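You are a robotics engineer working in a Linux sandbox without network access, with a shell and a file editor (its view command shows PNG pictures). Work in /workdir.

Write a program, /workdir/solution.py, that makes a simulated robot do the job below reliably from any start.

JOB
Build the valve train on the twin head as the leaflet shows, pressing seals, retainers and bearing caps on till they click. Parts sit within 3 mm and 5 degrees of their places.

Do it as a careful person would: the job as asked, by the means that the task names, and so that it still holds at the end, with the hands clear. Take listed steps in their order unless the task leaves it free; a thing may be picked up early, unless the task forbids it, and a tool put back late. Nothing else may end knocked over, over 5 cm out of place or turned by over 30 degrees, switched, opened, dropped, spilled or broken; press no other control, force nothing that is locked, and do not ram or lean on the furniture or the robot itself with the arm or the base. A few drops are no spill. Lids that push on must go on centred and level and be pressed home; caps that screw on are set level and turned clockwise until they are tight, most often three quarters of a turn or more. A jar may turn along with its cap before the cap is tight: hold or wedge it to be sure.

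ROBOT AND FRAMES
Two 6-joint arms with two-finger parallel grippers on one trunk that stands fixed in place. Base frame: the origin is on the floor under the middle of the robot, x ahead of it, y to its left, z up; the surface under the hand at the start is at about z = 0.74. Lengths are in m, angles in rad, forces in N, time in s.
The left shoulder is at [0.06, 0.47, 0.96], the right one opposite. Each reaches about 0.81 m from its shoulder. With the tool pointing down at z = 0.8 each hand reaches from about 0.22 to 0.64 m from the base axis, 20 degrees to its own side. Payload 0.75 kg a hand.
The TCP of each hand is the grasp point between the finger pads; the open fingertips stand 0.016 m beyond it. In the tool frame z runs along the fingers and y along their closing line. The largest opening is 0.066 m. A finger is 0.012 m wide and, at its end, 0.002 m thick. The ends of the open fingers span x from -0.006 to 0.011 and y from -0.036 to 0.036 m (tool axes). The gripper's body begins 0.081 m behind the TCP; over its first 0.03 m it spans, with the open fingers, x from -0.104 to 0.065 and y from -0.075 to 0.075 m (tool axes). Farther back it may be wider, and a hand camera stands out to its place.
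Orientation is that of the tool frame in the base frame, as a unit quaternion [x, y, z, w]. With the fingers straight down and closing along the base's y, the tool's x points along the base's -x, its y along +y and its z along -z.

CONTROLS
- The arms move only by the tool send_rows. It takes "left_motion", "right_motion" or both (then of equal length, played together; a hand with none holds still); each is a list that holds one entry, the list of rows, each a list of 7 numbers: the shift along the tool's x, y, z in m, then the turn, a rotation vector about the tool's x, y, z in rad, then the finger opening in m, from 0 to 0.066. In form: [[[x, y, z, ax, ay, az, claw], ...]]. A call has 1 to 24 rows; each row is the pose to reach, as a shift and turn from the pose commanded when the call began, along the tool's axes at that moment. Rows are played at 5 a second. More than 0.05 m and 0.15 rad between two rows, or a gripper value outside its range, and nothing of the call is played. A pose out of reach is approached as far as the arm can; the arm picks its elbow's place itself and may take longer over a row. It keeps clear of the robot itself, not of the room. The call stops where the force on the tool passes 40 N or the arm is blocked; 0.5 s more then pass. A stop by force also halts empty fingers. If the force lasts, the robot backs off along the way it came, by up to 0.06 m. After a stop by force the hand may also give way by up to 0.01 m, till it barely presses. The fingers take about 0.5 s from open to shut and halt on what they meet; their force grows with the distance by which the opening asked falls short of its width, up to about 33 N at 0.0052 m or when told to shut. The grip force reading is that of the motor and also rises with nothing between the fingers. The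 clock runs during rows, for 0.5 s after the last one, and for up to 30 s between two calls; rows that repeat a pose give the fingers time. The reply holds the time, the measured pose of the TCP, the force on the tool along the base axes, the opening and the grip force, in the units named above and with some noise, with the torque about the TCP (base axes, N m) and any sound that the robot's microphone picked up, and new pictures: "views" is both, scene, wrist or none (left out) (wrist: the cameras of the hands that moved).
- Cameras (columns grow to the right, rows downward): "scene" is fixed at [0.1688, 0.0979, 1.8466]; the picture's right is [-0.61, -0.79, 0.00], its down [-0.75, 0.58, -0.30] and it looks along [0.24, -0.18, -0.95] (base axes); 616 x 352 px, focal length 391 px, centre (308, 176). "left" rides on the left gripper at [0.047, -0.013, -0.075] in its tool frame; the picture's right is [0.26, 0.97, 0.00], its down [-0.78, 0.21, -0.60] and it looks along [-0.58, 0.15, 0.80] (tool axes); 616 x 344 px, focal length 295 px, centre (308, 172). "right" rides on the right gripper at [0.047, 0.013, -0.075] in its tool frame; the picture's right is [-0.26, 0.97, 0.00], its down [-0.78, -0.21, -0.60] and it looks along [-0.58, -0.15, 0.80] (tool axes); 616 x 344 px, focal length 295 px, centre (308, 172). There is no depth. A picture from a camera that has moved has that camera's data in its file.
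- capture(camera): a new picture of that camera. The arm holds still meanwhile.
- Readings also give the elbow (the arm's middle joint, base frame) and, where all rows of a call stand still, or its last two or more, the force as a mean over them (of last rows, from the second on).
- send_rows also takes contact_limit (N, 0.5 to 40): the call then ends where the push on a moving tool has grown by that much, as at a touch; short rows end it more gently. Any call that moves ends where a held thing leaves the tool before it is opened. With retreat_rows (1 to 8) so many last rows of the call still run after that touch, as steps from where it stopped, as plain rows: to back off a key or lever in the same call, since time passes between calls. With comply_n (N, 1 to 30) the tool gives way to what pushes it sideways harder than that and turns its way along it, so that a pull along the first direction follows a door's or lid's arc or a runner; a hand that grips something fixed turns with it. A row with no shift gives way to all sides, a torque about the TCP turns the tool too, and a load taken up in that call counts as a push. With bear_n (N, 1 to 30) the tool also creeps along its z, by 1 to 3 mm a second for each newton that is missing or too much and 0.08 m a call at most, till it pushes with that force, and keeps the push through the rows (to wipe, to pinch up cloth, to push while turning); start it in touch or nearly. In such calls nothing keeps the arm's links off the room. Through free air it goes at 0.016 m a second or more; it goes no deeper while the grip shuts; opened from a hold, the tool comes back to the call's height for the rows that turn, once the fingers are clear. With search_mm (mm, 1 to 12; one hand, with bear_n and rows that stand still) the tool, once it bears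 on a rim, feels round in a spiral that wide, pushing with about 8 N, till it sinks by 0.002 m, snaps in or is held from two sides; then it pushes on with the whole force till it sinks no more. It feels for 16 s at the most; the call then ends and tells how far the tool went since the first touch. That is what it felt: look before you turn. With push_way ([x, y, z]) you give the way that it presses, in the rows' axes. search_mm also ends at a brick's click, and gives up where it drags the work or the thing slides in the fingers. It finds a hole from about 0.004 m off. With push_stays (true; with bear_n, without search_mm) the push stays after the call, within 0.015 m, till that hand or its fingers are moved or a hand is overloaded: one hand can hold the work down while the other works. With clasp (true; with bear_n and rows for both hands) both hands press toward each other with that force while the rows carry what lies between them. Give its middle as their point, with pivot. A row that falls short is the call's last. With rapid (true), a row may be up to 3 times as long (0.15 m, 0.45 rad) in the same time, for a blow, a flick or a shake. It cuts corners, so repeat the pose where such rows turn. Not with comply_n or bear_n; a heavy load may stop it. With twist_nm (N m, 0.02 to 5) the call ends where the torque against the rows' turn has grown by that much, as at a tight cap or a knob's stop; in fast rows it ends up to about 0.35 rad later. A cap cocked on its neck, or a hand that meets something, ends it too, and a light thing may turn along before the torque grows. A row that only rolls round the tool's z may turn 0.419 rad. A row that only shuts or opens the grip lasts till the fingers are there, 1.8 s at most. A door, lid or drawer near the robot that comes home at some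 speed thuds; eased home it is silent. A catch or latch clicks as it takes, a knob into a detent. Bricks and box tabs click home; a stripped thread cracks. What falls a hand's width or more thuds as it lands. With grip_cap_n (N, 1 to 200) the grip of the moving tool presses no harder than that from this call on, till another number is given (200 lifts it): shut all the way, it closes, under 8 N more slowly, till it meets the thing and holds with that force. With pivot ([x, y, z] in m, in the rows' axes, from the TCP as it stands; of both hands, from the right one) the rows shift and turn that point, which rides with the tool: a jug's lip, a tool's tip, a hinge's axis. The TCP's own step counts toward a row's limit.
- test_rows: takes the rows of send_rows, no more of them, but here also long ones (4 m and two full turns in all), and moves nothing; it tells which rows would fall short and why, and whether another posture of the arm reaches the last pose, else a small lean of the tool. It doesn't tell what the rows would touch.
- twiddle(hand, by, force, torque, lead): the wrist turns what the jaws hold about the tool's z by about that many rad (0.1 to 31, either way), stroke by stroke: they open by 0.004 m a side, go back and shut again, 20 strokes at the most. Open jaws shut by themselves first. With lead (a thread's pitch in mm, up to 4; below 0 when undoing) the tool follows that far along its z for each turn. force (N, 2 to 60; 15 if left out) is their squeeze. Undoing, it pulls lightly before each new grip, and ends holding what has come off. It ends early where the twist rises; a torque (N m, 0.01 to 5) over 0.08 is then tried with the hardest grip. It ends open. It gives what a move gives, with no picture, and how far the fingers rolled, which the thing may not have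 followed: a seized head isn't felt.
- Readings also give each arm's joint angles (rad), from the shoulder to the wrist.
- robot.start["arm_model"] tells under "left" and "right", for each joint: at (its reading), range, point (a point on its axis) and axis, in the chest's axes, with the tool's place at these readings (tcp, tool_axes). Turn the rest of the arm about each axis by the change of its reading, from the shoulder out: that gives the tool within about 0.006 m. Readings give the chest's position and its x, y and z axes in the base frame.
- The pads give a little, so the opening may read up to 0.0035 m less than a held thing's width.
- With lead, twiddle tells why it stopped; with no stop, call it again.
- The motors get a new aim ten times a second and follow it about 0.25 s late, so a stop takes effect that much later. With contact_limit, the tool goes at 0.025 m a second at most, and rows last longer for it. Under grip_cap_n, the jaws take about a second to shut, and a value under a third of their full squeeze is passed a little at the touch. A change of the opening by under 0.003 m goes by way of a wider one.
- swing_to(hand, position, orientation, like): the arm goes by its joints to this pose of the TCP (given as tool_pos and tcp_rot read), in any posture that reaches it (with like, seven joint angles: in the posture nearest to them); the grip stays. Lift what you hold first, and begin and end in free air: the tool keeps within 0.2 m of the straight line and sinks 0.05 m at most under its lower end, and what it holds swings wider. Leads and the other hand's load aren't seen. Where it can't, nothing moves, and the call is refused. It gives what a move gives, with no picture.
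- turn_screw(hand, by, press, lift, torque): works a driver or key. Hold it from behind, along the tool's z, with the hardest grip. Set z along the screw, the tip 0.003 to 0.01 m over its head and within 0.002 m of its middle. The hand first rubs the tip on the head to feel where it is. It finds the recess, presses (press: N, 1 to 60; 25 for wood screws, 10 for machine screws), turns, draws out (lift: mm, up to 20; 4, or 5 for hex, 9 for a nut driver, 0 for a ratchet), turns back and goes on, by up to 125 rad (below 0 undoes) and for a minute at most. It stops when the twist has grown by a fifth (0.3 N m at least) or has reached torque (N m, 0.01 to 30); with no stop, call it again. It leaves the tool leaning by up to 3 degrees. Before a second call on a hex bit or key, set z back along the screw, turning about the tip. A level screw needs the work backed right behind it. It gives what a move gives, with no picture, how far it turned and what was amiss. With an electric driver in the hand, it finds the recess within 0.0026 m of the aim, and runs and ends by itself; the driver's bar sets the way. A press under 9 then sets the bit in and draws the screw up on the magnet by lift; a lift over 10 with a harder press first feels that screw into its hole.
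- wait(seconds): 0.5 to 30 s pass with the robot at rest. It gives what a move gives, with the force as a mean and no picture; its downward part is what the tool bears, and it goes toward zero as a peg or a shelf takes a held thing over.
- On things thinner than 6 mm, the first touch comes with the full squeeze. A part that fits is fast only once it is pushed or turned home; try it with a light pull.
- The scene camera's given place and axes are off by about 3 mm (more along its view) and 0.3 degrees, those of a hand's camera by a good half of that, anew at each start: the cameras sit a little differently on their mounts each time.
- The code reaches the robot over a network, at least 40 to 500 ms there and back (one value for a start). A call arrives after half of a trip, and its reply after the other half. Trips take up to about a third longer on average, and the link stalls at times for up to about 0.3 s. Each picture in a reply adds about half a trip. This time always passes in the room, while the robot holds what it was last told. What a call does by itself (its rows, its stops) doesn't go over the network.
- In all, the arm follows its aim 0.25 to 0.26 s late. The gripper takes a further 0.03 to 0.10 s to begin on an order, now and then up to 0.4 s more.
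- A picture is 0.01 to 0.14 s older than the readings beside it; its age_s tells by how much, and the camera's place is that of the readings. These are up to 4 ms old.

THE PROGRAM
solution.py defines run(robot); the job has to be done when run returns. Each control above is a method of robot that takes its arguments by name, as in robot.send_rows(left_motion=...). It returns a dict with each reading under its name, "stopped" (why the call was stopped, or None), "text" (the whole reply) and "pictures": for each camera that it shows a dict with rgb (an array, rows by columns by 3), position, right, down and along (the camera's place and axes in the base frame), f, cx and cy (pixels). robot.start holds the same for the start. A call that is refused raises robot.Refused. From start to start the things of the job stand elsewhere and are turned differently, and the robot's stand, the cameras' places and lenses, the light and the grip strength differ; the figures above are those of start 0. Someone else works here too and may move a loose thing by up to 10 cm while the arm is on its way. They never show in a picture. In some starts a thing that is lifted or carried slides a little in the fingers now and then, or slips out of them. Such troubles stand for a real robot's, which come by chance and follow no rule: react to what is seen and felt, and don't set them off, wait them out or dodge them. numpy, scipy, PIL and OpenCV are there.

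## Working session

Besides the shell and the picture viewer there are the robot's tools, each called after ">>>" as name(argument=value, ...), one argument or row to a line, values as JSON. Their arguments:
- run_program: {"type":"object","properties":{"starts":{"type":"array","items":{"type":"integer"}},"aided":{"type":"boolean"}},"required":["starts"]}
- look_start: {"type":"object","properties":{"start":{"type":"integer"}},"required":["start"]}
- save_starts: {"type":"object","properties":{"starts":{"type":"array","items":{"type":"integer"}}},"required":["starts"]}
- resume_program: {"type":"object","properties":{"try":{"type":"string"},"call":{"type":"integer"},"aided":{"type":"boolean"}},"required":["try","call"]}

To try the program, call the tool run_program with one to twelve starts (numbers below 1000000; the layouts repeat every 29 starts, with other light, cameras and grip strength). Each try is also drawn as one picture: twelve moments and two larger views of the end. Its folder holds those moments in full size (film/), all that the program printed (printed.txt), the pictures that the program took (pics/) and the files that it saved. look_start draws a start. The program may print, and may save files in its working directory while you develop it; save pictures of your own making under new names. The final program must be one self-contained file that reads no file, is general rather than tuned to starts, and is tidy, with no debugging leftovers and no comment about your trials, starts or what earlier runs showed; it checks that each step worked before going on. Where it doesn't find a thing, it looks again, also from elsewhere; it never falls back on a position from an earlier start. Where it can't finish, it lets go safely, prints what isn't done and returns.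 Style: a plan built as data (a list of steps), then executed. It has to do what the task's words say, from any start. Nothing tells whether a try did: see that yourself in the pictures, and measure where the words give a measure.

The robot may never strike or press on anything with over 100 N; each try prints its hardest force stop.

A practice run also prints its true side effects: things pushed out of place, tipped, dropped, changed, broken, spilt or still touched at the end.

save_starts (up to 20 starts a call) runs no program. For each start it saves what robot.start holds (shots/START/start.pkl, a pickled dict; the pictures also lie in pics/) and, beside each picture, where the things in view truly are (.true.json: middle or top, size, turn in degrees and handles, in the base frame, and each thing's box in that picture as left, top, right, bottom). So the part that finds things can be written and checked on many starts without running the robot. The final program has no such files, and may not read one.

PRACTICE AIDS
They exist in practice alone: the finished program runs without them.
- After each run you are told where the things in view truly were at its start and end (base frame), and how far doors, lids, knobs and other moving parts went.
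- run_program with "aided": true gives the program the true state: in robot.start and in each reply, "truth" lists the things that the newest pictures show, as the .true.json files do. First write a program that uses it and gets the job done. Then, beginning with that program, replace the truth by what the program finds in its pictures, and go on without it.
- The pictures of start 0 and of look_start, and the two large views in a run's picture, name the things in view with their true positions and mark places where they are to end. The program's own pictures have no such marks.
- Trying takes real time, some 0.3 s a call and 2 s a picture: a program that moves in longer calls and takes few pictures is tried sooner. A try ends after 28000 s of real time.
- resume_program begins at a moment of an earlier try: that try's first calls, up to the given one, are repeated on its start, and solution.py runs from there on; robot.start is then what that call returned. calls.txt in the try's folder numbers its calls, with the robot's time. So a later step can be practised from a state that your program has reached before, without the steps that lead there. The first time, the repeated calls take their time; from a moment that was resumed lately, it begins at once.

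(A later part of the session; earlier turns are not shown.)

View /workdir/v/b.png

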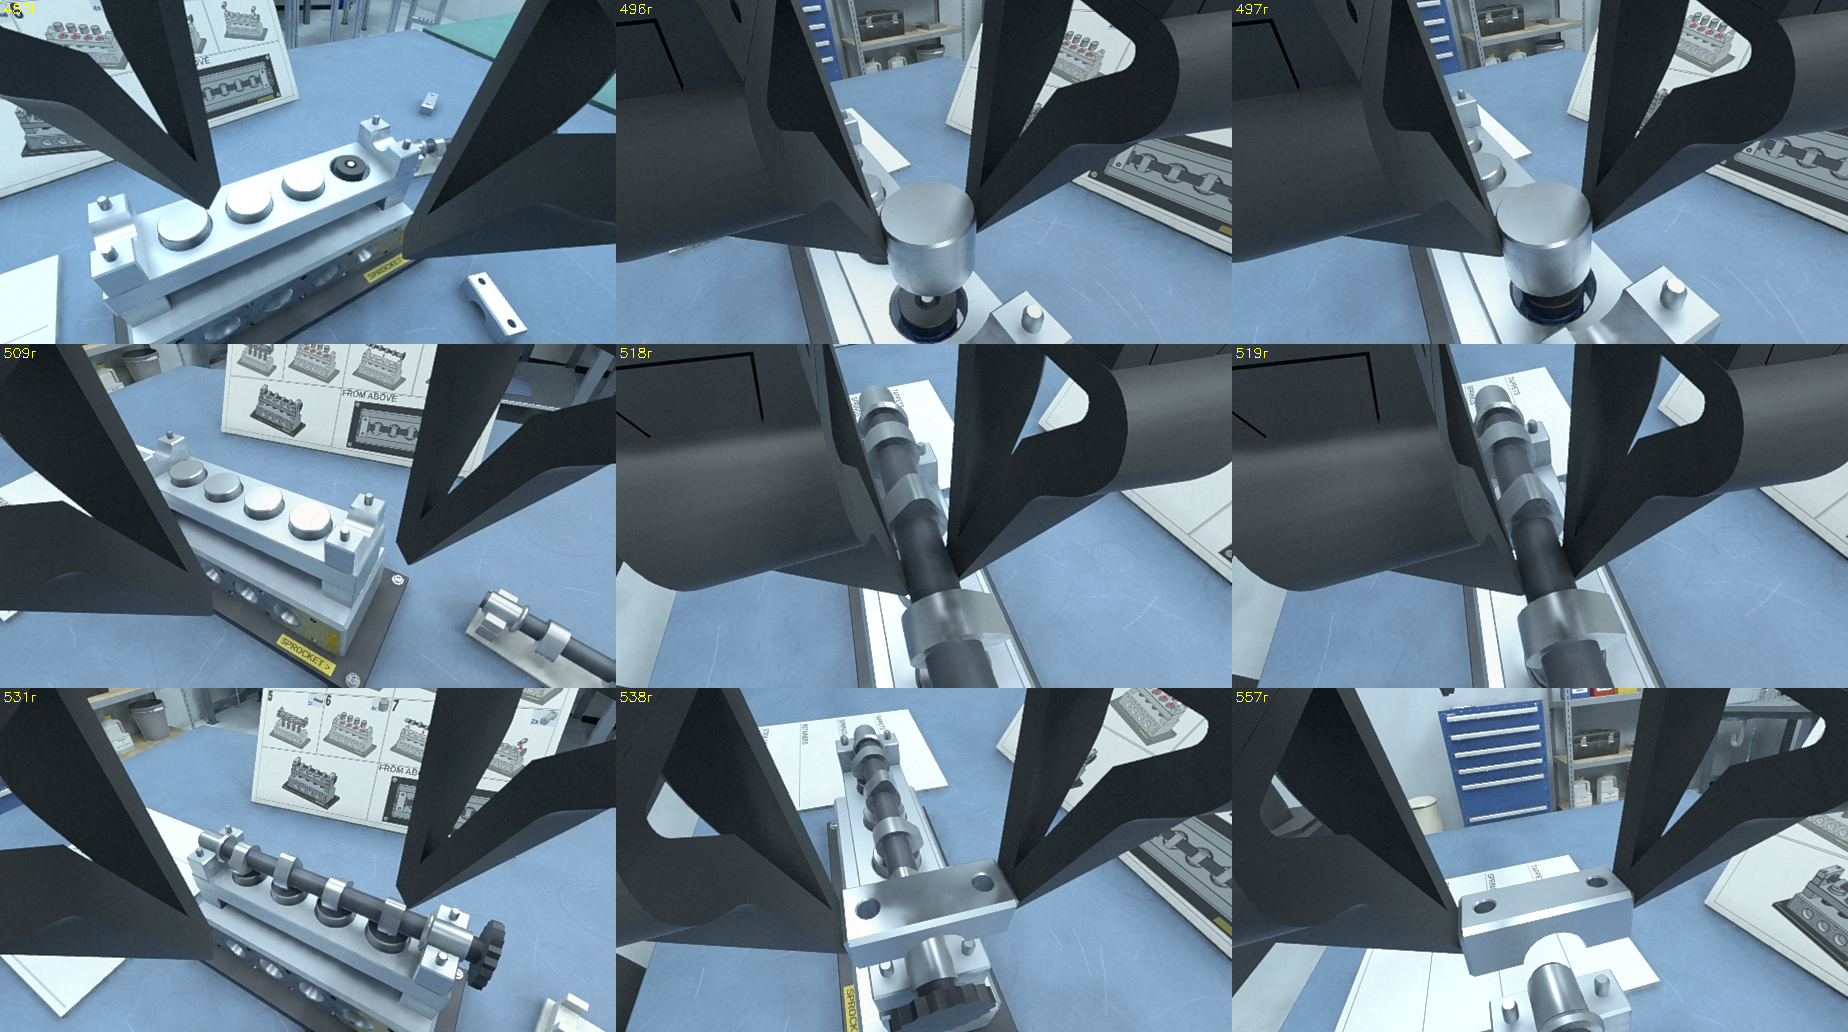

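View /workdir/v/a.png

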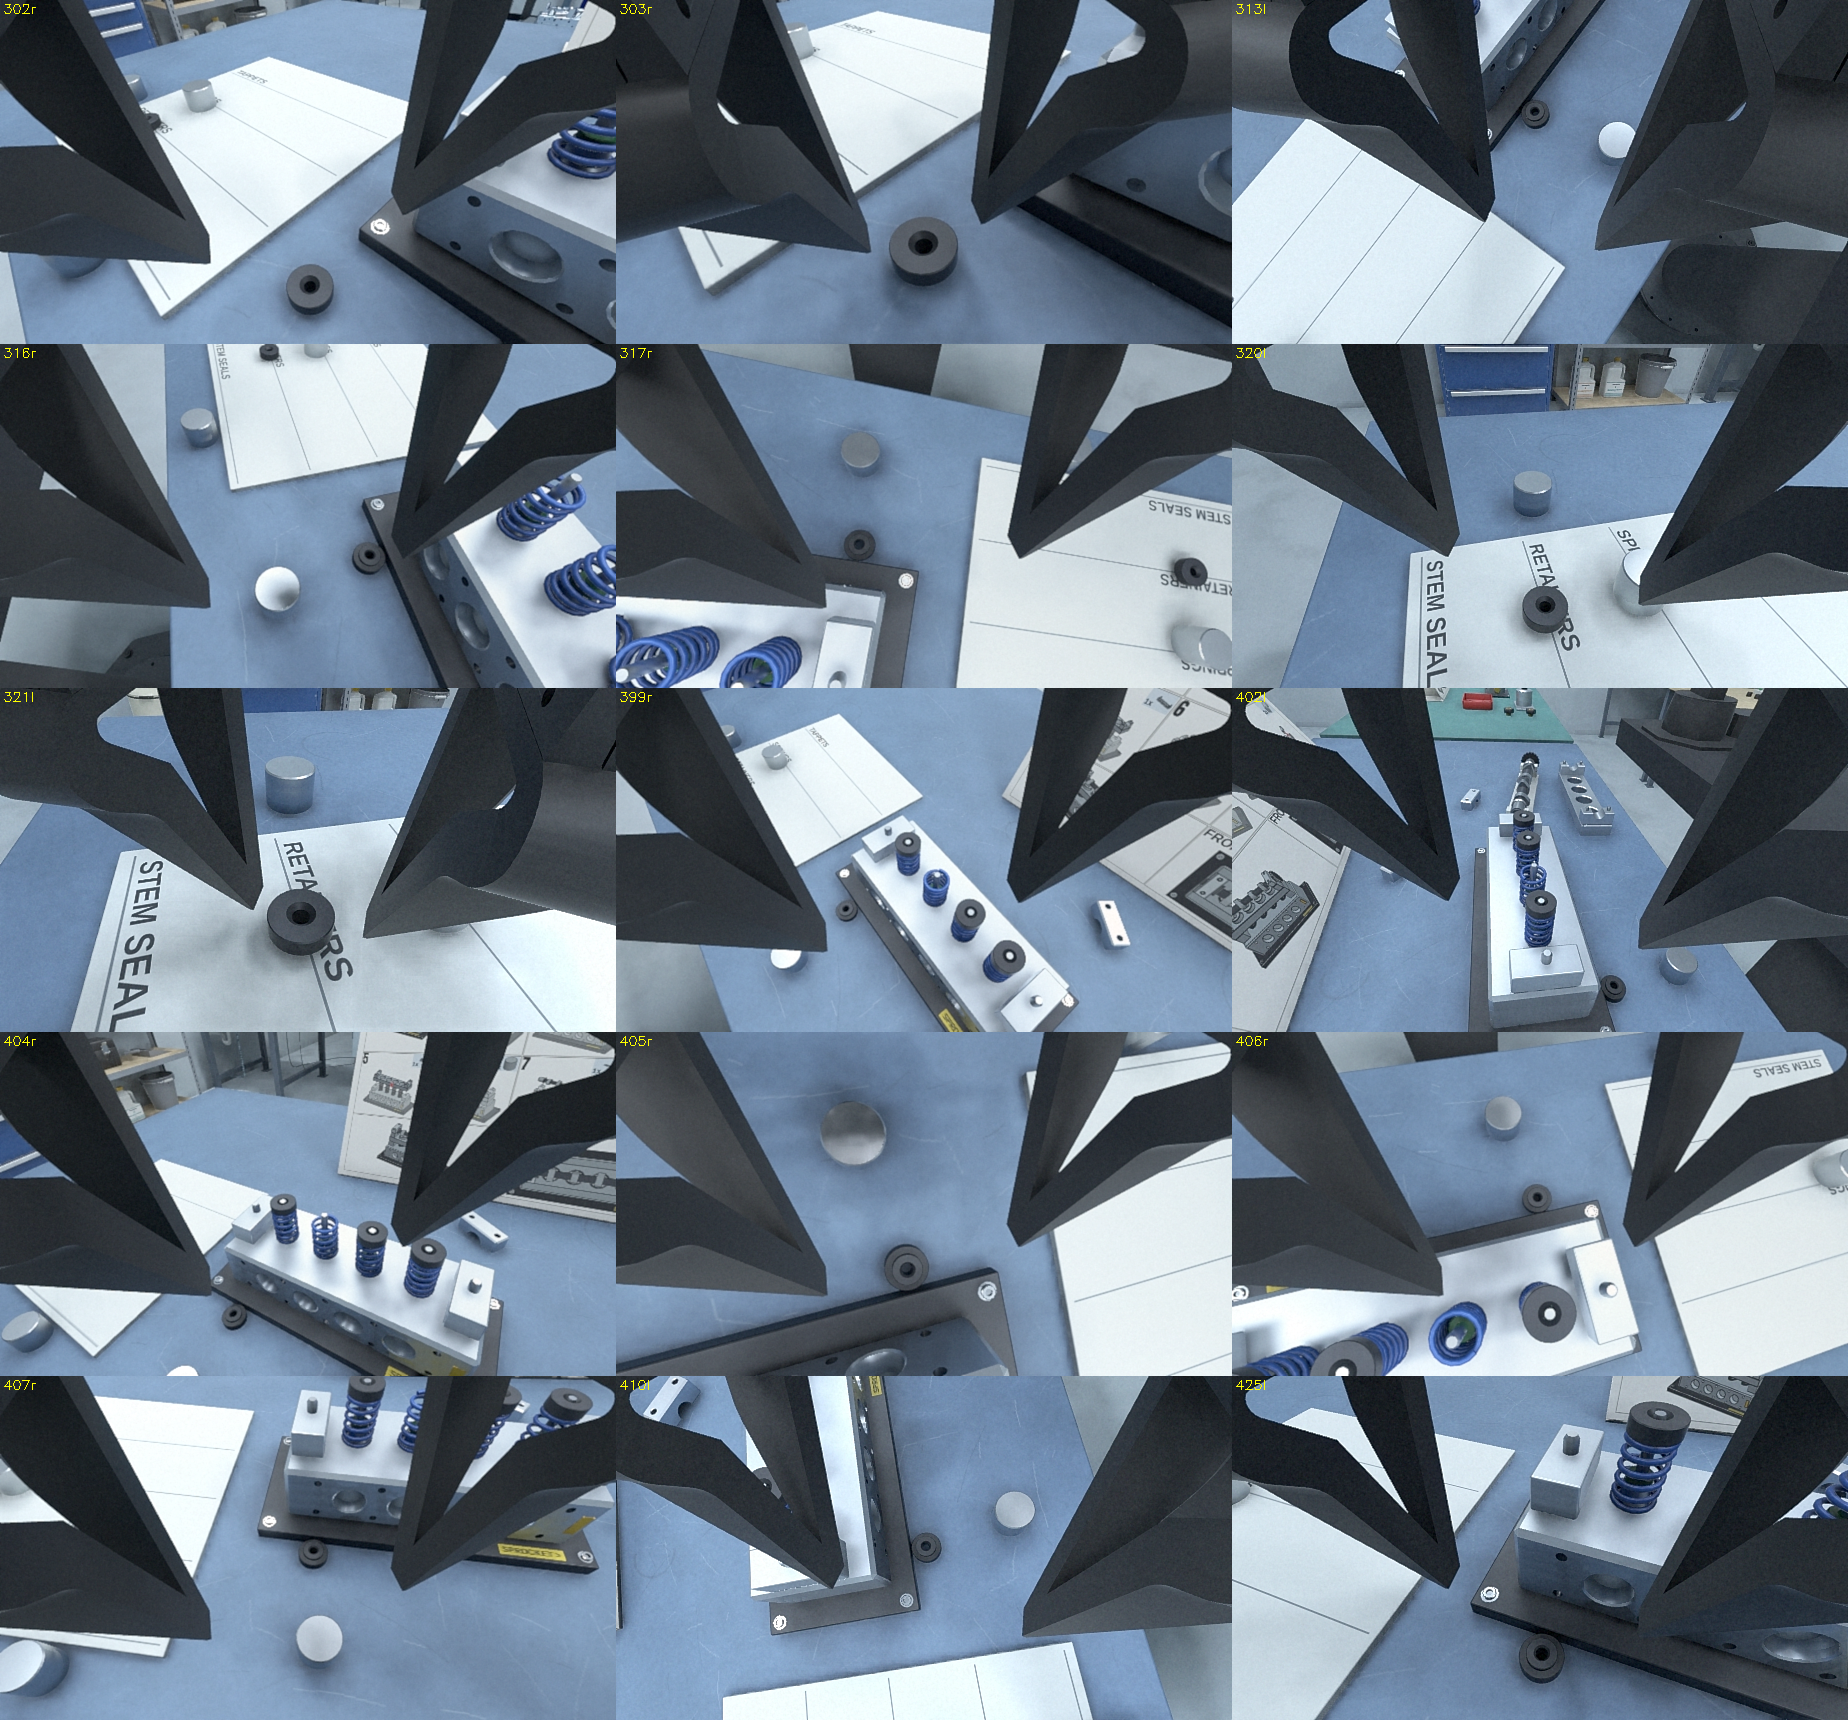

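```bash
cd /workdir
cat src/b_edges.py; cat dev/t_seek.py; cat mk.sh; ls dev
```

```text
# ---------------------------------------------------------------- wire models

class Shape:
    """Sample points along a thing's edges, and the solids that hide them. Given in mm."""

    def __init__(self, spacing=2.0):
        self.spacing = spacing
        self.points, self.tangents = np.zeros((0, 3)), np.zeros((0, 3))
        self.boxes, self.rods, self.bores, self.flanks = [], [], [], np.zeros((0, 7))

    def _add(self, points, tangents):
        self.points = np.vstack([self.points, points * MM])
        self.tangents = np.vstack([self.tangents, unit(tangents)])

    def _along(self, a, b):
        n = max(2, int(round(norm(b - a) / self.spacing)))
        return a + np.outer((np.arange(n) + 0.5) / n, b - a)

    def line(self, a, b):
        a, b = np.array(a, float), np.array(b, float)
        points = self._along(a, b)
        self._add(points, np.tile(b - a, (len(points), 1)))

    def rectangle(self, x0, x1, y0, y1, z):
        corners = [(x0, y0, z), (x1, y0, z), (x1, y1, z), (x0, y1, z)]
        for i in range(4):
            self.line(corners[i - 1], corners[i])

    def ring(self, centre, radius, axes=(EX, EY), arc=(0, 360)):
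        n = max(10, int(round(radius * (arc[1] - arc[0]) * DEG / self.spacing * 1.3)))
        a = (arc[0] + (np.arange(n) + 0.5) / n * (arc[1] - arc[0]))[:, None] * DEG
        u, v = axes
        self._add(np.array(centre) + radius * (np.cos(a) * u + np.sin(a) * v), np.cos(a) * v - np.sin(a) * u)

    def box(self, x0, x1, y0, y1, z0, z1, edges=""):
        """A solid block; edges names those that show: t(op), b(ottom), u(pright)."""
        self.boxes.append(np.sort([[x0, y0, z0], [x1, y1, z1]], axis=0) * MM)
        if "t" in edges:
            self.rectangle(x0, x1, y0, y1, z1)
        if "b" in edges:
            self.rectangle(x0, x1, y0, y1, z0)
        if "u" in edges:
            for x in (x0, x1):
                for y in (y0, y1):
                    self.line((x, y, z0), (x, y, z1))

    def rod(self, a, b, radius, edges="s"):
        """A solid cylinder; edges names those that show: s(ides), its ends a and b."""
        a, b = np.array(a, float), np.array(b, float)
        axis = unit(b - a)
        self.rods.append(np.r_[a * MM, axis, norm(b - a) * MM, radius * MM])
        u = unit(np.cross(EY, axis))
        for name, end in (("a", a), ("b", b)):
            if name in edges:
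                self.ring(end, radius, (u, np.cross(axis, u)))
        if "s" in edges:
            self.flanks = np.vstack([self.flanks, *(np.r_[point * MM, axis, radius * MM] for point in self._along(a, b))])

    def bore(self, x, radius, z0, z1):
        """An upright hole that can be seen through."""
        self.bores.append(np.array([x, radius, z0, z1]) * MM)
        self.ring((x, 0, z1), radius)

    def outline(self, eye):
        """Edge points and their directions as seen from eye, in the shape's own frame."""
        across = eye - self.flanks[:, :3]
        across -= self.flanks[:, 3:6] * (across * self.flanks[:, 3:6]).sum(1, keepdims=True)
        seen = np.linalg.norm(across, axis=1) > 1.5 * self.flanks[:, 6]
        across, (spine, axis, radius) = across[seen], np.split(self.flanks[seen], (3, 6), 1)
        sine = radius / np.linalg.norm(across, axis=1, keepdims=True)
        toward, aside = unit(across) * radius * sine, np.cross(axis, unit(across)) * radius * np.sqrt(1 - sine ** 2)
        return np.vstack([self.points, spine + toward + aside, spine + toward - aside]), np.vstack([self.tangents, axis, axis])

    def front(self, points, eye, grow=0.0):
        """How far along the way from each point to the eye (own frame) the last solid ends; -1 where none is met."""
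        way = eye - points
        inverse = 1 / np.where(abs(way) < 1e-9, 1e-9, way)
        spans = [(np.zeros((1, len(points))), np.full((1, len(points)), -1.0))]
        if self.boxes:
            boxes = np.array(self.boxes)
            t0 = (boxes[:, None, 0] - grow - points) * inverse
            t1 = (boxes[:, None, 1] + grow - points) * inverse
            spans.append((np.minimum(t0, t1).max(2), np.maximum(t0, t1).min(2)))
        if self.rods:
            rods = np.array(self.rods)
            axis, length, radius = rods[:, 3:6], rods[:, 6:7], rods[:, 7:8] + grow
            offset = points - rods[:, None, :3]
            h, dh = np.einsum("kni,ki->kn", offset, axis), axis @ way.T
            dh = np.where(abs(dh) < 1e-9, 1e-9, dh)
            a = (way ** 2).sum(1) - dh ** 2 + 1e-12
            b = np.einsum("kni,ni->kn", offset, way) - h * dh
            root = np.sqrt(np.maximum(b * b - a * ((offset ** 2).sum(2) - h * h - radius ** 2), 0))
            t0, t1 = (-grow - h) / dh, (length + grow - h) / dh
            spans.append((np.maximum((-b - root) / a, np.minimum(t0, t1)), np.minimum((root - b) / a, np.maximum(t0, t1))))
        enter, leave = (np.vstack(ends) for ends in zip(*spans))
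        last = np.where(np.maximum(enter, 0) < np.minimum(leave, 1), leave, -1).max(0)
        for x, radius, *mouths in self.bores:
            passes = np.array([points + way * np.clip((z - points[:, 2:]) * inverse[:, 2:], 0, 1) for z in mouths])
            last[(np.hypot(passes[..., 0] - x, passes[..., 1]) < radius - grow).all(0)] = -1
        return last

    def distance(self, points):
        """How far each point (own frame) lies outside the solids."""
        nearest = np.full(len(points), np.inf)
        for low, high in self.boxes:
            nearest = np.minimum(nearest, outside(np.maximum(low - points, points - high)))
        for rod in self.rods:
            offset = points - rod[:3]
            h = offset @ rod[3:6]
            aside = np.sqrt(np.maximum((offset ** 2).sum(1) - h * h, 0))
            nearest = np.minimum(nearest, outside(np.c_[aside - rod[7], np.maximum(-h, h - rod[6])]))
        return nearest

    @cached_property
    def bounds(self):
        corners = [corner for box in self.boxes for corner in box]
        for rod in self.rods:
            width = rod[7] * np.sqrt(np.maximum(1 - rod[3:6] ** 2, 0))
            corners += [end + side * width for end in (rod[:3], rod[:3] + rod[6] * rod[3:6]) for side in (1, -1)]
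        return np.min(corners, 0), np.max(corners, 0)


def outside(excess):
    return np.sqrt((np.maximum(excess, 0) ** 2).sum(1)) + np.minimum(excess.max(1), 0)


def hidden(points, eye, bodies, grow=0.0):
    """Which points lie behind or in one of the bodies (shape, pose)."""
    result = np.zeros(len(points), bool)
    for shape, pose in bodies:
        back = pose.inv
        result |= shape.front(back(points), back(eye), grow) >= 0
    return result


# ---------------------------------------------------------------- pictures

MAT_COLOUR = np.array([100.0, 130.0, 165.0])


def ramp(value, zero, one):
    return np.clip((value - zero) / (one - zero), 0, 1)


def contrast(tone, a, b):
    return (tone[..., a] - tone[..., b]) / (tone[..., a] + tone[..., b] + 20)


# Paints: each turns a picture in nominal light, with so many pixels to the metre, into one that brings something out.

def plain(tone, scale):
    return tone


def lightened(tone, scale):
    return 23 * np.sqrt(tone)


def rubber_edges(tone, scale):
    light = lightened(tone, scale)
    return np.dstack([2.2 * (light[..., 1] - light[..., 2]), 0.8 * light[..., 1]])


def dark(tone, scale):
    return ramp(tone[..., 2], 100, 75)


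def bare_mat(tone, scale):
    return ramp(abs(contrast(tone, 2, 0) - 0.23) + abs(contrast(tone, 2, 1) - 0.11), 0.08, 0.05) * (1 - dark(tone, scale))


def rubber(tone, scale):
    return ramp(contrast(tone, 1, 2), -0.06, 0.03) * ramp(contrast(tone, 1, 0), 0.06, 0.14)


def closed_up(image, width):
    size = int(np.clip(width, 3, 35)) | 1
    return cv2.morphologyEx(image, cv2.MORPH_CLOSE, cv2.getStructuringElement(cv2.MORPH_ELLIPSE, (size, size)))


def coil(tone, scale):
    """The blue of springs, closed up between the coils."""
    return closed_up(ramp(contrast(tone, 2, 1), 0.14, 0.25), 11 * MM * scale)


def wire_edges(tone, scale):
    """The blue of springs, against mat, white and black alike."""
    return 7 * np.clip(tone @ np.float32([0.55, -1, 0.455]), 0, 18)


def coil_edges(tone, scale):
    return closed_up(cv2.GaussianBlur(wire_edges(tone, scale), (0, 0), 0.6), 9 * MM * scale)


def black(tone, scale):
    return ramp(tone[..., 2], 140, 105) * ramp(contrast(tone, 2, 0), 0.23, 0.18) * ramp(contrast(tone, 1, 2), 0.03, 0)


def grey(tone, scale):
    return ramp(contrast(tone, 2, 0), 0.2, 0.14)


def metal(tone, scale):
    return grey(tone, scale) * ramp(tone[..., 1], 75, 105)


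def white(tone, scale):
    return grey(tone, scale) * ramp(tone[..., 1], 140, 180)


def brass(tone, scale):
    return ramp(contrast(tone, 0, 2), 0.08, 0.2) * (tone[..., 0] > 0.9 * tone[..., 1])


class View:
    """A picture with its camera's pose (x right, y down, z along)."""

    def __init__(self, picture):
        self.rgb = np.asarray(picture["rgb"], np.uint8)
        self.f = float(picture["f"])
        self.centre = np.array([picture["cx"] - 0.5, picture["cy"] - 0.5])
        u, _, v = np.linalg.svd(np.array([picture["right"], picture["down"], picture["along"]], float).T)
        self.pose = Pose(picture["position"], u @ v)
        self.covered = np.zeros(self.rgb.shape[:2], np.uint8)
        self.mat = MAT_COLOUR

    def project(self, points):
        local = (np.asarray(points) - self.pose.p) @ self.pose.r
        depth = np.maximum(local[..., 2:], 1e-3)
        return local[..., :2] / depth * self.f + self.centre

    def scale(self, point):
        """Pixels to the metre at a point."""
        return self.f / max((point - self.pose.p) @ self.pose.r[:, 2], 0.02)

    def ray(self, pixels):
        flat = (np.asarray(pixels, float) - self.centre) / self.f
        return np.concatenate([flat, np.ones(flat.shape[:-1] + (1,))], -1) @ self.pose.r.T

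    def at_height(self, pixels, z):
        rays = self.ray(pixels)
        return self.pose.p + rays * (z - self.pose.p[2]) / np.minimum(rays[..., 2:], -1e-3)

    def open_at(self, pixels, margin=2):
        """Which pixels lie in the picture and are not behind a finger."""
        h, w = self.covered.shape
        u, v = np.moveaxis(np.rint(np.clip(pixels, -1, 1e4)).astype(int), -1, 0)
        inside = (u >= margin) & (v >= margin) & (u < w - margin) & (v < h - margin)
        return inside & (self.covered[np.clip(v, 0, h - 1), np.clip(u, 0, w - 1)] == 0)

    def shows(self, points, margin=2):
        return self.open_at(self.project(points), margin)

    def painted(self, paint, scale, low=(0, 0), high=(None, None)):
        tone = self.rgb[low[1]:high[1], low[0]:high[0]] * (MAT_COLOUR / self.mat).astype(np.float32)
        return paint(cv2.GaussianBlur(tone, (0, 0), 0.7), scale)

    def sample(self, pixels, paint, scale):
        """The painted picture at the pixels (rows, ..., 2)."""
        flat, size, margin = pixels.reshape(-1, 2), np.array(self.rgb.shape[1::-1]), 4 + 8 * MM * scale
        low = np.clip(flat.min(0) - margin, 0, size - 2).astype(int)
        image = self.painted(paint, scale, low, np.clip(flat.max(0) + margin, low + 2, size).astype(int))
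        places = (pixels - low).astype(np.float32).reshape(len(pixels), -1, 2)
        found = cv2.remap(image, places, None, cv2.INTER_LINEAR, borderMode=cv2.BORDER_REPLICATE)
        return found.reshape(pixels.shape[:-1] + image.shape[2:])

    def balance(self, usual):
        """Takes the mat's colour as the measure of the light; the usual one where little mat shows."""
        pixels = self.rgb[::4, ::4][self.covered[::4, ::4] == 0] + 1.0
        red, green, blue = pixels.T
        matlike = (blue > 1.35 * red) & (blue < 2.2 * red) & (blue > 1.1 * green) & (blue < 1.5 * green) & (green > 60)
        self.mat = np.median(pixels[matlike], 0) if matlike.sum() > 500 else usual


def edge_profiles(view, pixels, normals, reach, paint, scale):
    """How strong an edge lies across each normal, at whole pixels from -reach to reach."""
    spots = pixels[:, None] + np.arange(-reach - 1, reach + 2)[:, None] * normals[:, None]
    lanes = spots[:, :, None] + np.array([-1, 0, 1])[:, None] * (normals[:, ::-1] * (1, -1))[:, None, None]
    values = view.sample(lanes, paint, scale).reshape(lanes.shape[:3] + (-1,))
    ahead, aside = values[:, 2:] - values[:, :-2], values[:, :, 2] - values[:, :, 0]
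    across = np.sqrt(((3 * ahead[:, :, 0] + 10 * ahead[:, :, 1] + 3 * ahead[:, :, 2]) ** 2).mean(2)) / 32
    along = np.sqrt(((3 * aside[:, :-2] + 10 * aside[:, 1:-1] + 3 * aside[:, 2:]) ** 2).mean(2)) / 32
    return across, (along < 0.55 * across + 0.5) & view.open_at(spots[:, 1:-1], 1)


def find_edges(view, pixels, normals, reach, paint, scale, keep=3):
    """The few strongest edges along each normal: their offsets (px) and strengths (0 to 1)."""
    strength, valid = edge_profiles(view, pixels, normals, reach + 1, paint, scale)
    before, here, after = strength[:, :-2], strength[:, 1:-1], strength[:, 2:]
    peaks = np.where((here >= before) & (here > after) & valid[:, 1:-1] & (here > 2.5), here, 0)
    offsets = np.arange(-reach, reach + 1) + 0.5 * (after - before) / np.maximum(2 * here - before - after, 1e-3)
    best = np.argsort(-peaks, 1)[:, :keep]
    peaks = np.take_along_axis(peaks, best, 1)
    weights = np.minimum(peaks / 12, 1) * np.sqrt(peaks / (peaks[:, :1] + 1e-6))
    return np.where(peaks > 0, np.take_along_axis(offsets, best, 1), 99), weights


def visible_edges(view, bodies, blockers=()):
    """The edge points of the bodies (shape, pose) that the view shows, with their normals in it."""
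    eye = view.pose.p
    points, tangents = [], []
    for shape, pose in bodies:
        p, t = shape.outline(pose.inv(eye))
        points.append(pose(p))
        tangents.append(t @ pose.r.T)
    points, tangents = np.vstack(points), np.vstack(tangents)
    keep = view.shows(points, 3)
    points, tangents = points[keep], tangents[keep]
    for group, grow in ((bodies, -0.35 * MM), (blockers, 1.2 * MM)):
        keep = ~hidden(points, eye, group, grow)
        points, tangents = points[keep], tangents[keep]
    pixels = view.project(points)
    ahead = view.project(points + 0.1 * MM * tangents) - pixels
    normals = unit(ahead)[:, ::-1] * (1, -1)
    heading = np.rint(np.arctan2(normals[:, 1], normals[:, 0]) * 4 / math.pi) % 4
    cells = np.floor(pixels / 2.5) @ (4, 4000) + heading
    keep = np.unique(cells, return_index=True)[1]
    return points[keep], pixels[keep], normals[keep]


def edge_jacobian(view, points, normals, pivot):
    """Pixels along each normal for a shift of the points and a turn about the pivot."""
    local = (points - view.pose.p) @ view.pose.r
    slope = np.c_[normals, -(normals * local[:, :2]).sum(1) / local[:, 2]] * (view.f / local[:, 2:])
    slope = slope @ view.pose.r.T
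    return np.c_[slope, np.cross(points - pivot, slope)]


def spread(shift, tilt, spin=None, height=None):
    """The weight matrix of a guess that is good to so many mm and degrees."""
    sigma = np.r_[np.array([shift, shift, shift if height is None else height]) * MM,
                  np.array([tilt, tilt, tilt if spin is None else spin]) * DEG]
    return np.diag(sigma ** -2.0)


class Fit:
    """Where a thing's edges fit best, and how sure that is. share: the part of them that was found, count: how many
    points that is, evenness: the geometric mean of the shares on all its sides."""

    def __init__(self, pose, hits=(), sides=np.zeros(0, int), weight=np.zeros((6, 6))):
        self.pose, self.weight, self.roll = pose, weight, 0.0
        self.count = float(np.sum(hits))
        self.share = self.count / max(len(hits), 1)
        shares = (np.bincount(sides, hits, 8) + 0.4 * self.share) / (np.bincount(sides, minlength=8) + 1)
        self.evenness = float(np.prod(shares) ** (1 / 8))


def fit_edges(view, shapes, guess, prior, reaches, blockers=(), paint=plain):
    """Moves a rigid group of shapes (shape, pose in the group) till its edges lie on the view's edges."""
    pose = guess
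    for reach in reaches:
        points, pixels, normals = visible_edges(view, [(shape, pose @ within) for shape, within in shapes], blockers)
        if len(points) < 6:
            return Fit(pose)
        offsets, strengths = find_edges(view, pixels, normals, reach, paint, view.scale(pose.p))
        rows = edge_jacobian(view, points, normals, pose.p)
        drift, step = pose.step_from(guess), np.zeros(6)
        for scale in np.geomspace(0.7 * reach, max(0.5, 0.15 * reach), 6):
            miss = offsets - (rows @ step)[:, None]
            votes = strengths * np.exp(-0.5 * (miss / scale) ** 2)
            votes /= (votes.sum(1, keepdims=True) + 0.15) * max(scale, 0.8) ** 2
            weight = rows.T @ (rows * votes.sum(1)[:, None])
            step += np.linalg.solve(weight + prior, rows.T @ (votes * miss).sum(1) - prior @ (drift + step))
        pose = pose.nudged(step)
    hits = (np.minimum(2 * strengths, 1) * np.exp(-0.5 * ((offsets - (rows @ step)[:, None]) / 0.8) ** 2)).max(1)
    sides = np.floor(np.arctan2(*(pixels - view.project(pose.p)).T) * 4 / math.pi).astype(int) % 8
    return Fit(pose, hits, sides, weight)
exec(open('/workdir/dev/t_ph.py').read().split("def features")[0])
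def show(run,k,groups,c,reach=.03,drop=True):
    R=Run(run)
    for ns in groups:
        V=[R.view(n) for n in ns]; W=world_at(R,ns[0]); W.dropped={k} if drop else set()
        F=find(k,V,W,1,np.array(c)+np.outer((-1,1),(1,1))*reach); s=''
        if F:
            best={}
            for way in postures(k,W,F[0].middle,F[0].pose.yaw):
                p=identify(k,V,W,[way]); key=round(Part(k,way[0]).lean/DEG); best[key]=max(best.get(key,0),round(float(p.score),2))
            s=best
        print(run[4:],ns,[brief(p) for p in F],s)
if 't_seek' in sys.argv[0]:
    show('018_start44',RETAINER,[(347,),(361,),(377,),(378,),(394,),(405,)],(.645,-.015),.05)
    show('018_start44',RETAINER,[(291,)],(.66,.169)); show('018_start44',RETAINER,[(309,)],(.503,.169))
    show('018_start39',TAPPET,[(514,),(517,),(554,),(636,),(798,),(799,)],(.332,-.133),.05)
    show('018_start39',TAPPET,[(812,)],(.6,-.442),.05); show('018_start39',TAPPET,[(826,)],(.34,0),.05)
    show('018_start32',TAPPET,[(404,),(405,),(406,)],(.705,.213),.05); show('018_start36',TAPPET,[(441,)],(.246,.141),.05)
#!/bin/sh
cd /workdir
if [ "$1" = final ]; then cat src/*.py | grep -v '^ *\(note\|mark\)(' > solution.py
else cat src/*.py dev/x3.py $1 > solution.py; echo 'run=spied(run)' >> solution.py; fi
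python -c "import solution"; date
an1.py
an2.py
an3.py
an4.py
an5.py
an6.py
an7.py
an8.py
an9.py
ba0.py
body.txt
crop.py
crops.py
ed.py
ends.py
err0.py
exp1.py
exp2.py
exp3.py
exp4.py
exp5.py
exp6.py
exp7.py
finger.py
finger2.py
finger3.py
fric.py
fric2.py
geo.py
hack1.py
headobs.pkl
jq.py
jq2.py
jq3.py
kin.py
layouts.py
lf.py
m_body.py
m_head.py
m_head2.py
m_housing.py
m_seal.py
m_small.py
m_spring.py
m_spring2.py
mk_view.py
mont.py
nt.sh
pic.py
pics.py
sc.py
st.py
stops.py
survey.py
survey2.py
sv.py
t1.py
t10.py
t2.py
t3.py
t4.py
t5.py
t6.py
t7.py
t8.py
t9.py
t_bur.py
t_cam.py
t_cam2.py
t_cam3.py
t_conf.py
t_leaf.py
t_lobe.py
t_lobe2.py
t_neg.py
t_p2.py
t_ph.py
t_ph2.py
t_plan.py
t_roll.py
t_seek.py
tr.py
x2.py
x3.py
xlib.py
zoom.py
```

```bash
cd /workdir; cat src/c_things.py
```

```text
# ---------------------------------------------------------------- the things of the job (sizes in mm)

TABLE = 0.74
STEMS = (-63, -21, 21, 63)
STEM_TIP = 106.5
DOWEL_TOP = 90.7
HOUSING_FOOT = 81.5
HOUSING_TOP = HOUSING_FOOT + 21
TOWER_TOP = 42.2
AXLE = HOUSING_FOOT + TOWER_TOP
# Where the noses of the camshaft's lobes point in the leaflet, in degrees about its axis from straight up.
NOSES = (100, -10, -100, 10)


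def head_shape():
    """Its x points to the sprocket's end, and z up from the table."""
    shape = Shape(2.5)
    shape.box(-134.7, 134.7, -59.6, 59.6, 0.2, 12, "tb")
    shape.box(-112.9, 112.9, -41.9, 41.9, 12, 58.2, "tu")
    shape.box(-110, 110, -39.25, 39.25, 12, 62, "t")
    shape.rectangle(59.7, 110.2, -56.8, -47.1, 12)
    for end in (1, -1):
        shape.box(end * 86.4, end * 109.4, -25.3, 25.3, 62, 81.4, "tu")
        shape.rod((end * 98, 0, 81.4), (end * 98, 0, DOWEL_TOP - 2), 3.7, "sa")
        shape.ring((end * 98, 0, DOWEL_TOP), 2.5)
        for side in (1, -1):
            shape.ring((end * 126, side * 51, 12.2), 5.5)
    shape.spacing = 1.5
    for x in STEMS:
        shape.rod((x, 0, 73.5), (x, 0, STEM_TIP), 2.65, "sb")
        shape.rod((x, 0, 63.3), (x, 0, 73.5), 4.5, "sab")
        shape.rod((x, 0, 62), (x, 0, 63.3), 9, "b")
    return shape


def seal_shape():
    shape = Shape(0.8)
    shape.rod((0, 0, 0.2), (0, 0, 9), 7, "sa")
    shape.rod((0, 0, 9.5), (0, 0, 13), 6.4, "sab")
    shape.ring((0, 0, 13), 3)
    shape.ring((0, 0, 0), 5.7)
    return shape


def spring_shape():
    shape = Shape(1.5)
    shape.rod((0, 0, 0.7), (0, 0, 35.3), 11.5, "sab")
    return shape


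def wire_shape():
    """A spring, coil by coil."""
    shape, turns = Shape(9), np.linspace(0, 6, 73)
    heights = np.interp(turns, (0, 0.63, 5.37, 6), (1.45, 1.6, 34.4, 34.55))
    points = np.c_[10.6 * np.cos(2 * math.pi * turns), 10.6 * np.sin(2 * math.pi * turns), heights]
        shape.rod(a, b, 1.22)
    return shape


def retainer_shape():
    shape = Shape(1.0)
    shape.rod((0, 0, 3.5), (0, 0, 11), 12, "sab")
    shape.rod((0, 0, 0), (0, 0, 3.5), 8.15, "a")
    shape.ring((0, 0, 11), 5.2)
    shape.ring((0, 0, 0), 3.1)
    return shape


def tappet_shape():
    shape = Shape(1.2)
    shape.rod((0, 0, 0.6), (0, 0, 23), 15, "sa")
    shape.rod((0, 0, 23), (0, 0, 24), 14.3, "b")
    shape.ring((0, 0, 0.6), 13.3)
    return shape


def housing_shape():
    shape = Shape(2.0)
    shape.box(-110.5, 110.5, -25.4, 25.4, 0, 21, "tbu")
    for x in STEMS:
        shape.bore(x, 15.75, 0, 21)
    for end in (1, -1):
        shape.box(end * 88.5, end * 107.5, -25.4, 25.4, 21, 32)
        for side in (1, -1):
            shape.box(end * 88.5, end * 107.5, side * 10.1, side * 25.4, 21, TOWER_TOP, "t")
            shape.rod((end * 98.2, side * 18, TOWER_TOP), (end * 98.2, side * 18, 48.5), 2.5, "sb")
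            for x in (88.5, 107.5):
                shape.line((end * x, side * 25.4, 21), (end * x, side * 25.4, TOWER_TOP))
    return shape


def add_lobe(shape, x, angle):
    """A cam lobe: a base circle and a nose, with flat flanks between them."""
    base, tip, reach = 11.75, 4.75, 12
    _, side, nose = about_x(angle).T
    flank = math.acos((base - tip) / reach)
    for share in (0, 0.4, 0.7, 1):
        middle = x * EX + share * reach * nose
        shape.rod(middle - 6.1 * EX, middle + 6.1 * EX, base + share * (tip - base), "s" if share in (0, 1) else "")
    for face in ((x - 6.1) * EX, (x + 6.1) * EX):
        shape.ring(face, base, (nose, side), (flank / DEG, 360 - flank / DEG))
        shape.ring(face + reach * nose, tip, (nose, side), (-flank / DEG, flank / DEG))
        for outward in (math.cos(flank) * nose + way * math.sin(flank) * side for way in (1, -1)):
            shape.line(face + base * outward, face + reach * nose + tip * outward)


def camshaft_shape(lobed=False):
    """Its x runs along the shaft to the sprocket, from midway between the journals."""
    shape = Shape(1.5)

    def piece(x0, x1, radius, edges):
        shape.rod((x0, 0, 0), (x1, 0, 0), radius, edges)

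    breaks = [-83.8] + [x + side * 6.1 for x in STEMS for side in (-1, 1)] + [83.8]
    for x0, x1 in zip(breaks[::2], breaks[1::2]):
        piece(x0, x1, 7.75, "sab")
    for x, nose in zip(STEMS, NOSES):
        if lobed:
            add_lobe(shape, x, nose * DEG)
        else:
            piece(x - 6.1, x + 6.1, 12, "")
    for end in (1, -1):
        piece(end * 84, end * 86, 12.2, "a")
        piece(end * 86, end * 108.2, 9.8, "sb")
    piece(108.2, 115, 7.75, "s")
    piece(115, 120.5, 20, "sab")
    return shape


def cap_shape():
    """Its x runs along the camshaft."""
    shape = Shape(1.2)
    shape.box(-8.55, 8.55, -24.65, 24.65, 16.7, 18, "t")
    shape.box(-9.9, 9.9, -25, 25, 0, 16.7)
    for side in (1, -1):
        shape.ring((0, side * 18, 18), 3.5)
        shape.ring((side * 9.9, 0, -1), 10.1, (EY, EZ), (20, 160))
        shape.line((-9.9, side * 25, 0.3), (9.9, side * 25, 0.3))
        shape.line((-9.9, side * 10, 0), (9.9, side * 10, 0))
        shape.ring((0, side * 18, 0), 2.8)
        for end in (1, -1):
            shape.line((end * 9.9, side * 10, 0.3), (end * 9.9, side * 25, 0.3))
            shape.line((end * 9.9, side * 25, 0), (end * 9.9, side * 25, 16.7))
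    return shape


def rest_shape():
    shape = Shape()
    shape.box(-110, 110, -22, 22, 0, 6, "t")
    for end in (1, -1):
        shape.box(end * 91, end * 105, -19, 19, 6, 19)
        for side in (1, -1):
            shape.box(end * 91, end * 105, side * 11, side * 19, 6, 31)
    return shape


def board_shape():
    shape = Shape(3.0)
    shape.box(-125, 125, -135, 135, 0, 6, "t")
    return shape


def leaflet_shape():
    """Its sheet leans back along x, from the front edge of its base."""
    shape = Shape(4.0)
    shape.box(-97, 97, -210, 210, 0, 1, "t")
    for z in range(0, 265, 15):
        shape.box(0.73 * z - 97, 97, -210, 210, z, z + 15)
    return shape


def seal_skin():
    """Where a seal is green, and where it is not."""
    green, other = Shape(), Shape()
    green.rod((0, 0, 9.2), (0, 0, 13), 6.4)
    green.rod((0, 0, 3), (0, 0, 9.2), 5.7)
    other.rod((0, 0, 0), (0, 0, 9.1), 7)
    green.bore(0, 2.8, 9, 13)
    other.bore(0, 5.7, 0, 3)
    return green, other


def camshaft_skin():
    """Where the camshaft is black, and where it is not."""
    shaft, other = Shape(), Shape()
    shaft.rod((-110, 0, 0), (115, 0, 0), 7.6)
    shaft.rod((115, 0, 0), (120.5, 0, 0), 20)
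    for x0, x1, radius in [(x - 6, x + 6, 12) for x in STEMS] + [(-108, -84, 10), (84, 108, 10)]:
        other.rod((x0, 0, 0), (x1, 0, 0), radius)
    return shaft, other


class Looks:
    """How a thing shows: its shape, its colour and where it has it, and the height (mm) of its clearest outline."""

    def __init__(self, shape, colour, edges, rim, skin=None, symmetry=0):
        self.shape, self.colour, self.edges, self.rim = shape, colour, edges, rim * MM
        self.skin = skin or (shape, Shape())
        self.round = not symmetry
        self.spins = np.arange(symmetry or 24) * 2 * math.pi / (symmetry or 24)
        low, high = shape.bounds
        self.middle, self.size = (low + high) / 2, high - low
        self.large = self.size.max() > 0.1
        self.end_for_end = Pose(2 * self.middle, about_y(math.pi))
        self.corners = np.array(list(itertools.product(*zip(low, high))))
        counts = 3 + (self.size // 0.03).astype(int) * self.large
        self.lattice = np.array(list(itertools.product(*map(np.linspace, low, high, counts))))

    def core(self, share):
        """Points throughout so much of the thing's box."""
        return self.middle + share * (self.lattice - self.middle)


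class Kind(Looks):
    """A kind of part: how it looks, where the fingertips take it, and its seats on the head.

    On the way down to a seat its foot passes three heights: below entry it may touch something, below gate the fit
    is close, below home it is past every ledge. The fingertips must stay above the height floor.
    From close by its fit is refined with each of the closer looks in turn, starting from poses that look alike.
    """

    def __init__(self, name, looks, widths, tips, seats, entry, gate, home, floor, click=False, closer=()):
        super().__init__(*looks)
        self.name, self.widths, self.click, self.closer = name, widths, click, closer
        self.tips = np.array(tips) * MM
        self.seats = [Pose(np.array(seat) * MM) for seat in seats]
        self.entry, self.gate, self.home, self.floor = (np.array([entry, gate, home, floor]) - seats[0][2]) * MM

    def width(self, azimuth):
        """How wide it is for fingers that lean toward this azimuth of its own frame."""
        return MM * (self.widths if self.round else self.widths[round(azimuth / DEG) % 360])


def on_stems(z):
    return [(x, 0, z) for x in STEMS]


HEAD = head_shape()
BOARD = Looks(board_shape(), white, plain, 6, None, 2)
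REST = Looks(rest_shape(), grey, plain, 6, None, 2)
LEAFLET = Looks(leaflet_shape(), grey, plain, 1, None, 2)
WIRE = Looks(wire_shape(), coil, wire_edges, 18)
SHAFT, LOBES = (Looks(camshaft_shape(lobed), black, lightened, 0) for lobed in (False, True))
SEAL = Kind("stem seal", (seal_shape(), rubber, rubber_edges, 12, seal_skin()), 14, (0, 0, 2.5), on_stems(65),
            entry=STEM_TIP, gate=STEM_TIP, home=71, floor=63.5, click=True)
SPRING = Kind("valve spring", (spring_shape(), coil, coil_edges, 18), 23.6, (0, 0, 21), on_stems(62),
              entry=STEM_TIP, gate=78, home=70, floor=63.5,
              closer=[(WIRE, [level(0, 0, 0, angle * DEG) for angle in range(0, 360, 60)])])
RETAINER = Kind("spring retainer", (retainer_shape(), black, lightened, 11), 24, (0, 0, 4.3), on_stems(95),
                entry=STEM_TIP, gate=STEM_TIP, home=102, floor=97.5, click=True)
HOUSING = Kind("cam housing", (housing_shape(), grey, plain, 21, None, 2), {0: 52, 180: 52}, (0, 0, 5), [(0, 0, HOUSING_FOOT)],
               entry=STEM_TIP, gate=DOWEL_TOP, home=HOUSING_FOOT + 4, floor=63.5)
TAPPET = Kind("tappet", (tappet_shape(), metal, plain, 24), 30, (0, 0, 14.5), on_stems(86),
              entry=STEM_TIP, gate=HOUSING_TOP, home=97, floor=HOUSING_TOP + 1)
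CAMSHAFT = Kind("camshaft", (camshaft_shape(), black, lightened, 0, camshaft_skin(), 1), {0: 16, 180: 16}, (1, 0, -4.5),
                [(0, 0, AXLE)], entry=AXLE + 14, gate=AXLE + 12, home=AXLE + 4, floor=111,
                closer=[(SHAFT, [level(x * MM, 0, 0) for x in (0, -5, 5, -10, 10, -15, 15)]),
                        (LOBES, [Pose(r=about_x(angle * DEG)) for angle in range(0, 360, 12)]),
                        (LOBES, [Pose(r=about_x(angle * DEG)) for angle in (0, -4, 4)])])
CAP = Kind("bearing cap", (cap_shape(), metal, plain, 18, None, 2), {0: 52, 90: 20, 180: 52, 270: 20}, (0, 0, 5),
           [(end * 98.2, 0, AXLE) for end in (1, -1)],
           entry=AXLE + 8, gate=AXLE + 6.3, home=AXLE + 4.5, floor=AXLE, click=True)


class Part:
    """A loose part, where it was last seen."""

    def __init__(self, kind, pose, score=1.0):
        self.kind, self.pose, self.score = kind, pose, score

    @property
    def middle(self):
        return self.pose(self.kind.middle)

    @property
    def lean(self):
        return angle_between(self.pose.r[:, 2], EZ)

    @property
    def askew(self):
        """Whether it is propped up, resting neither on an end nor on its side."""
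        return abs(math.remainder(self.lean, math.pi / 2)) > 4 * DEG

    def like(self, other):
        """Of the poses that the part's symmetry makes the same, the one nearest to the other."""
        kind, pose = self.kind, self.pose
        if kind is SPRING and pose.r[:, 2] @ other.r[:, 2] < 0:
            pose = pose @ kind.end_for_end
        if kind.round or (kind is CAMSHAFT and pose.r[:, 0] @ other.r[:, 0] > 0):
            axis = EZ if kind.round else EX
            return Pose(pose.p, turn_between(other.r @ axis, pose.r @ axis) @ other.r)
        return max((pose @ level(0, 0, 0, spin) for spin in kind.spins), key=lambda p: p.r[:, 0] @ other.r[:, 0])
```

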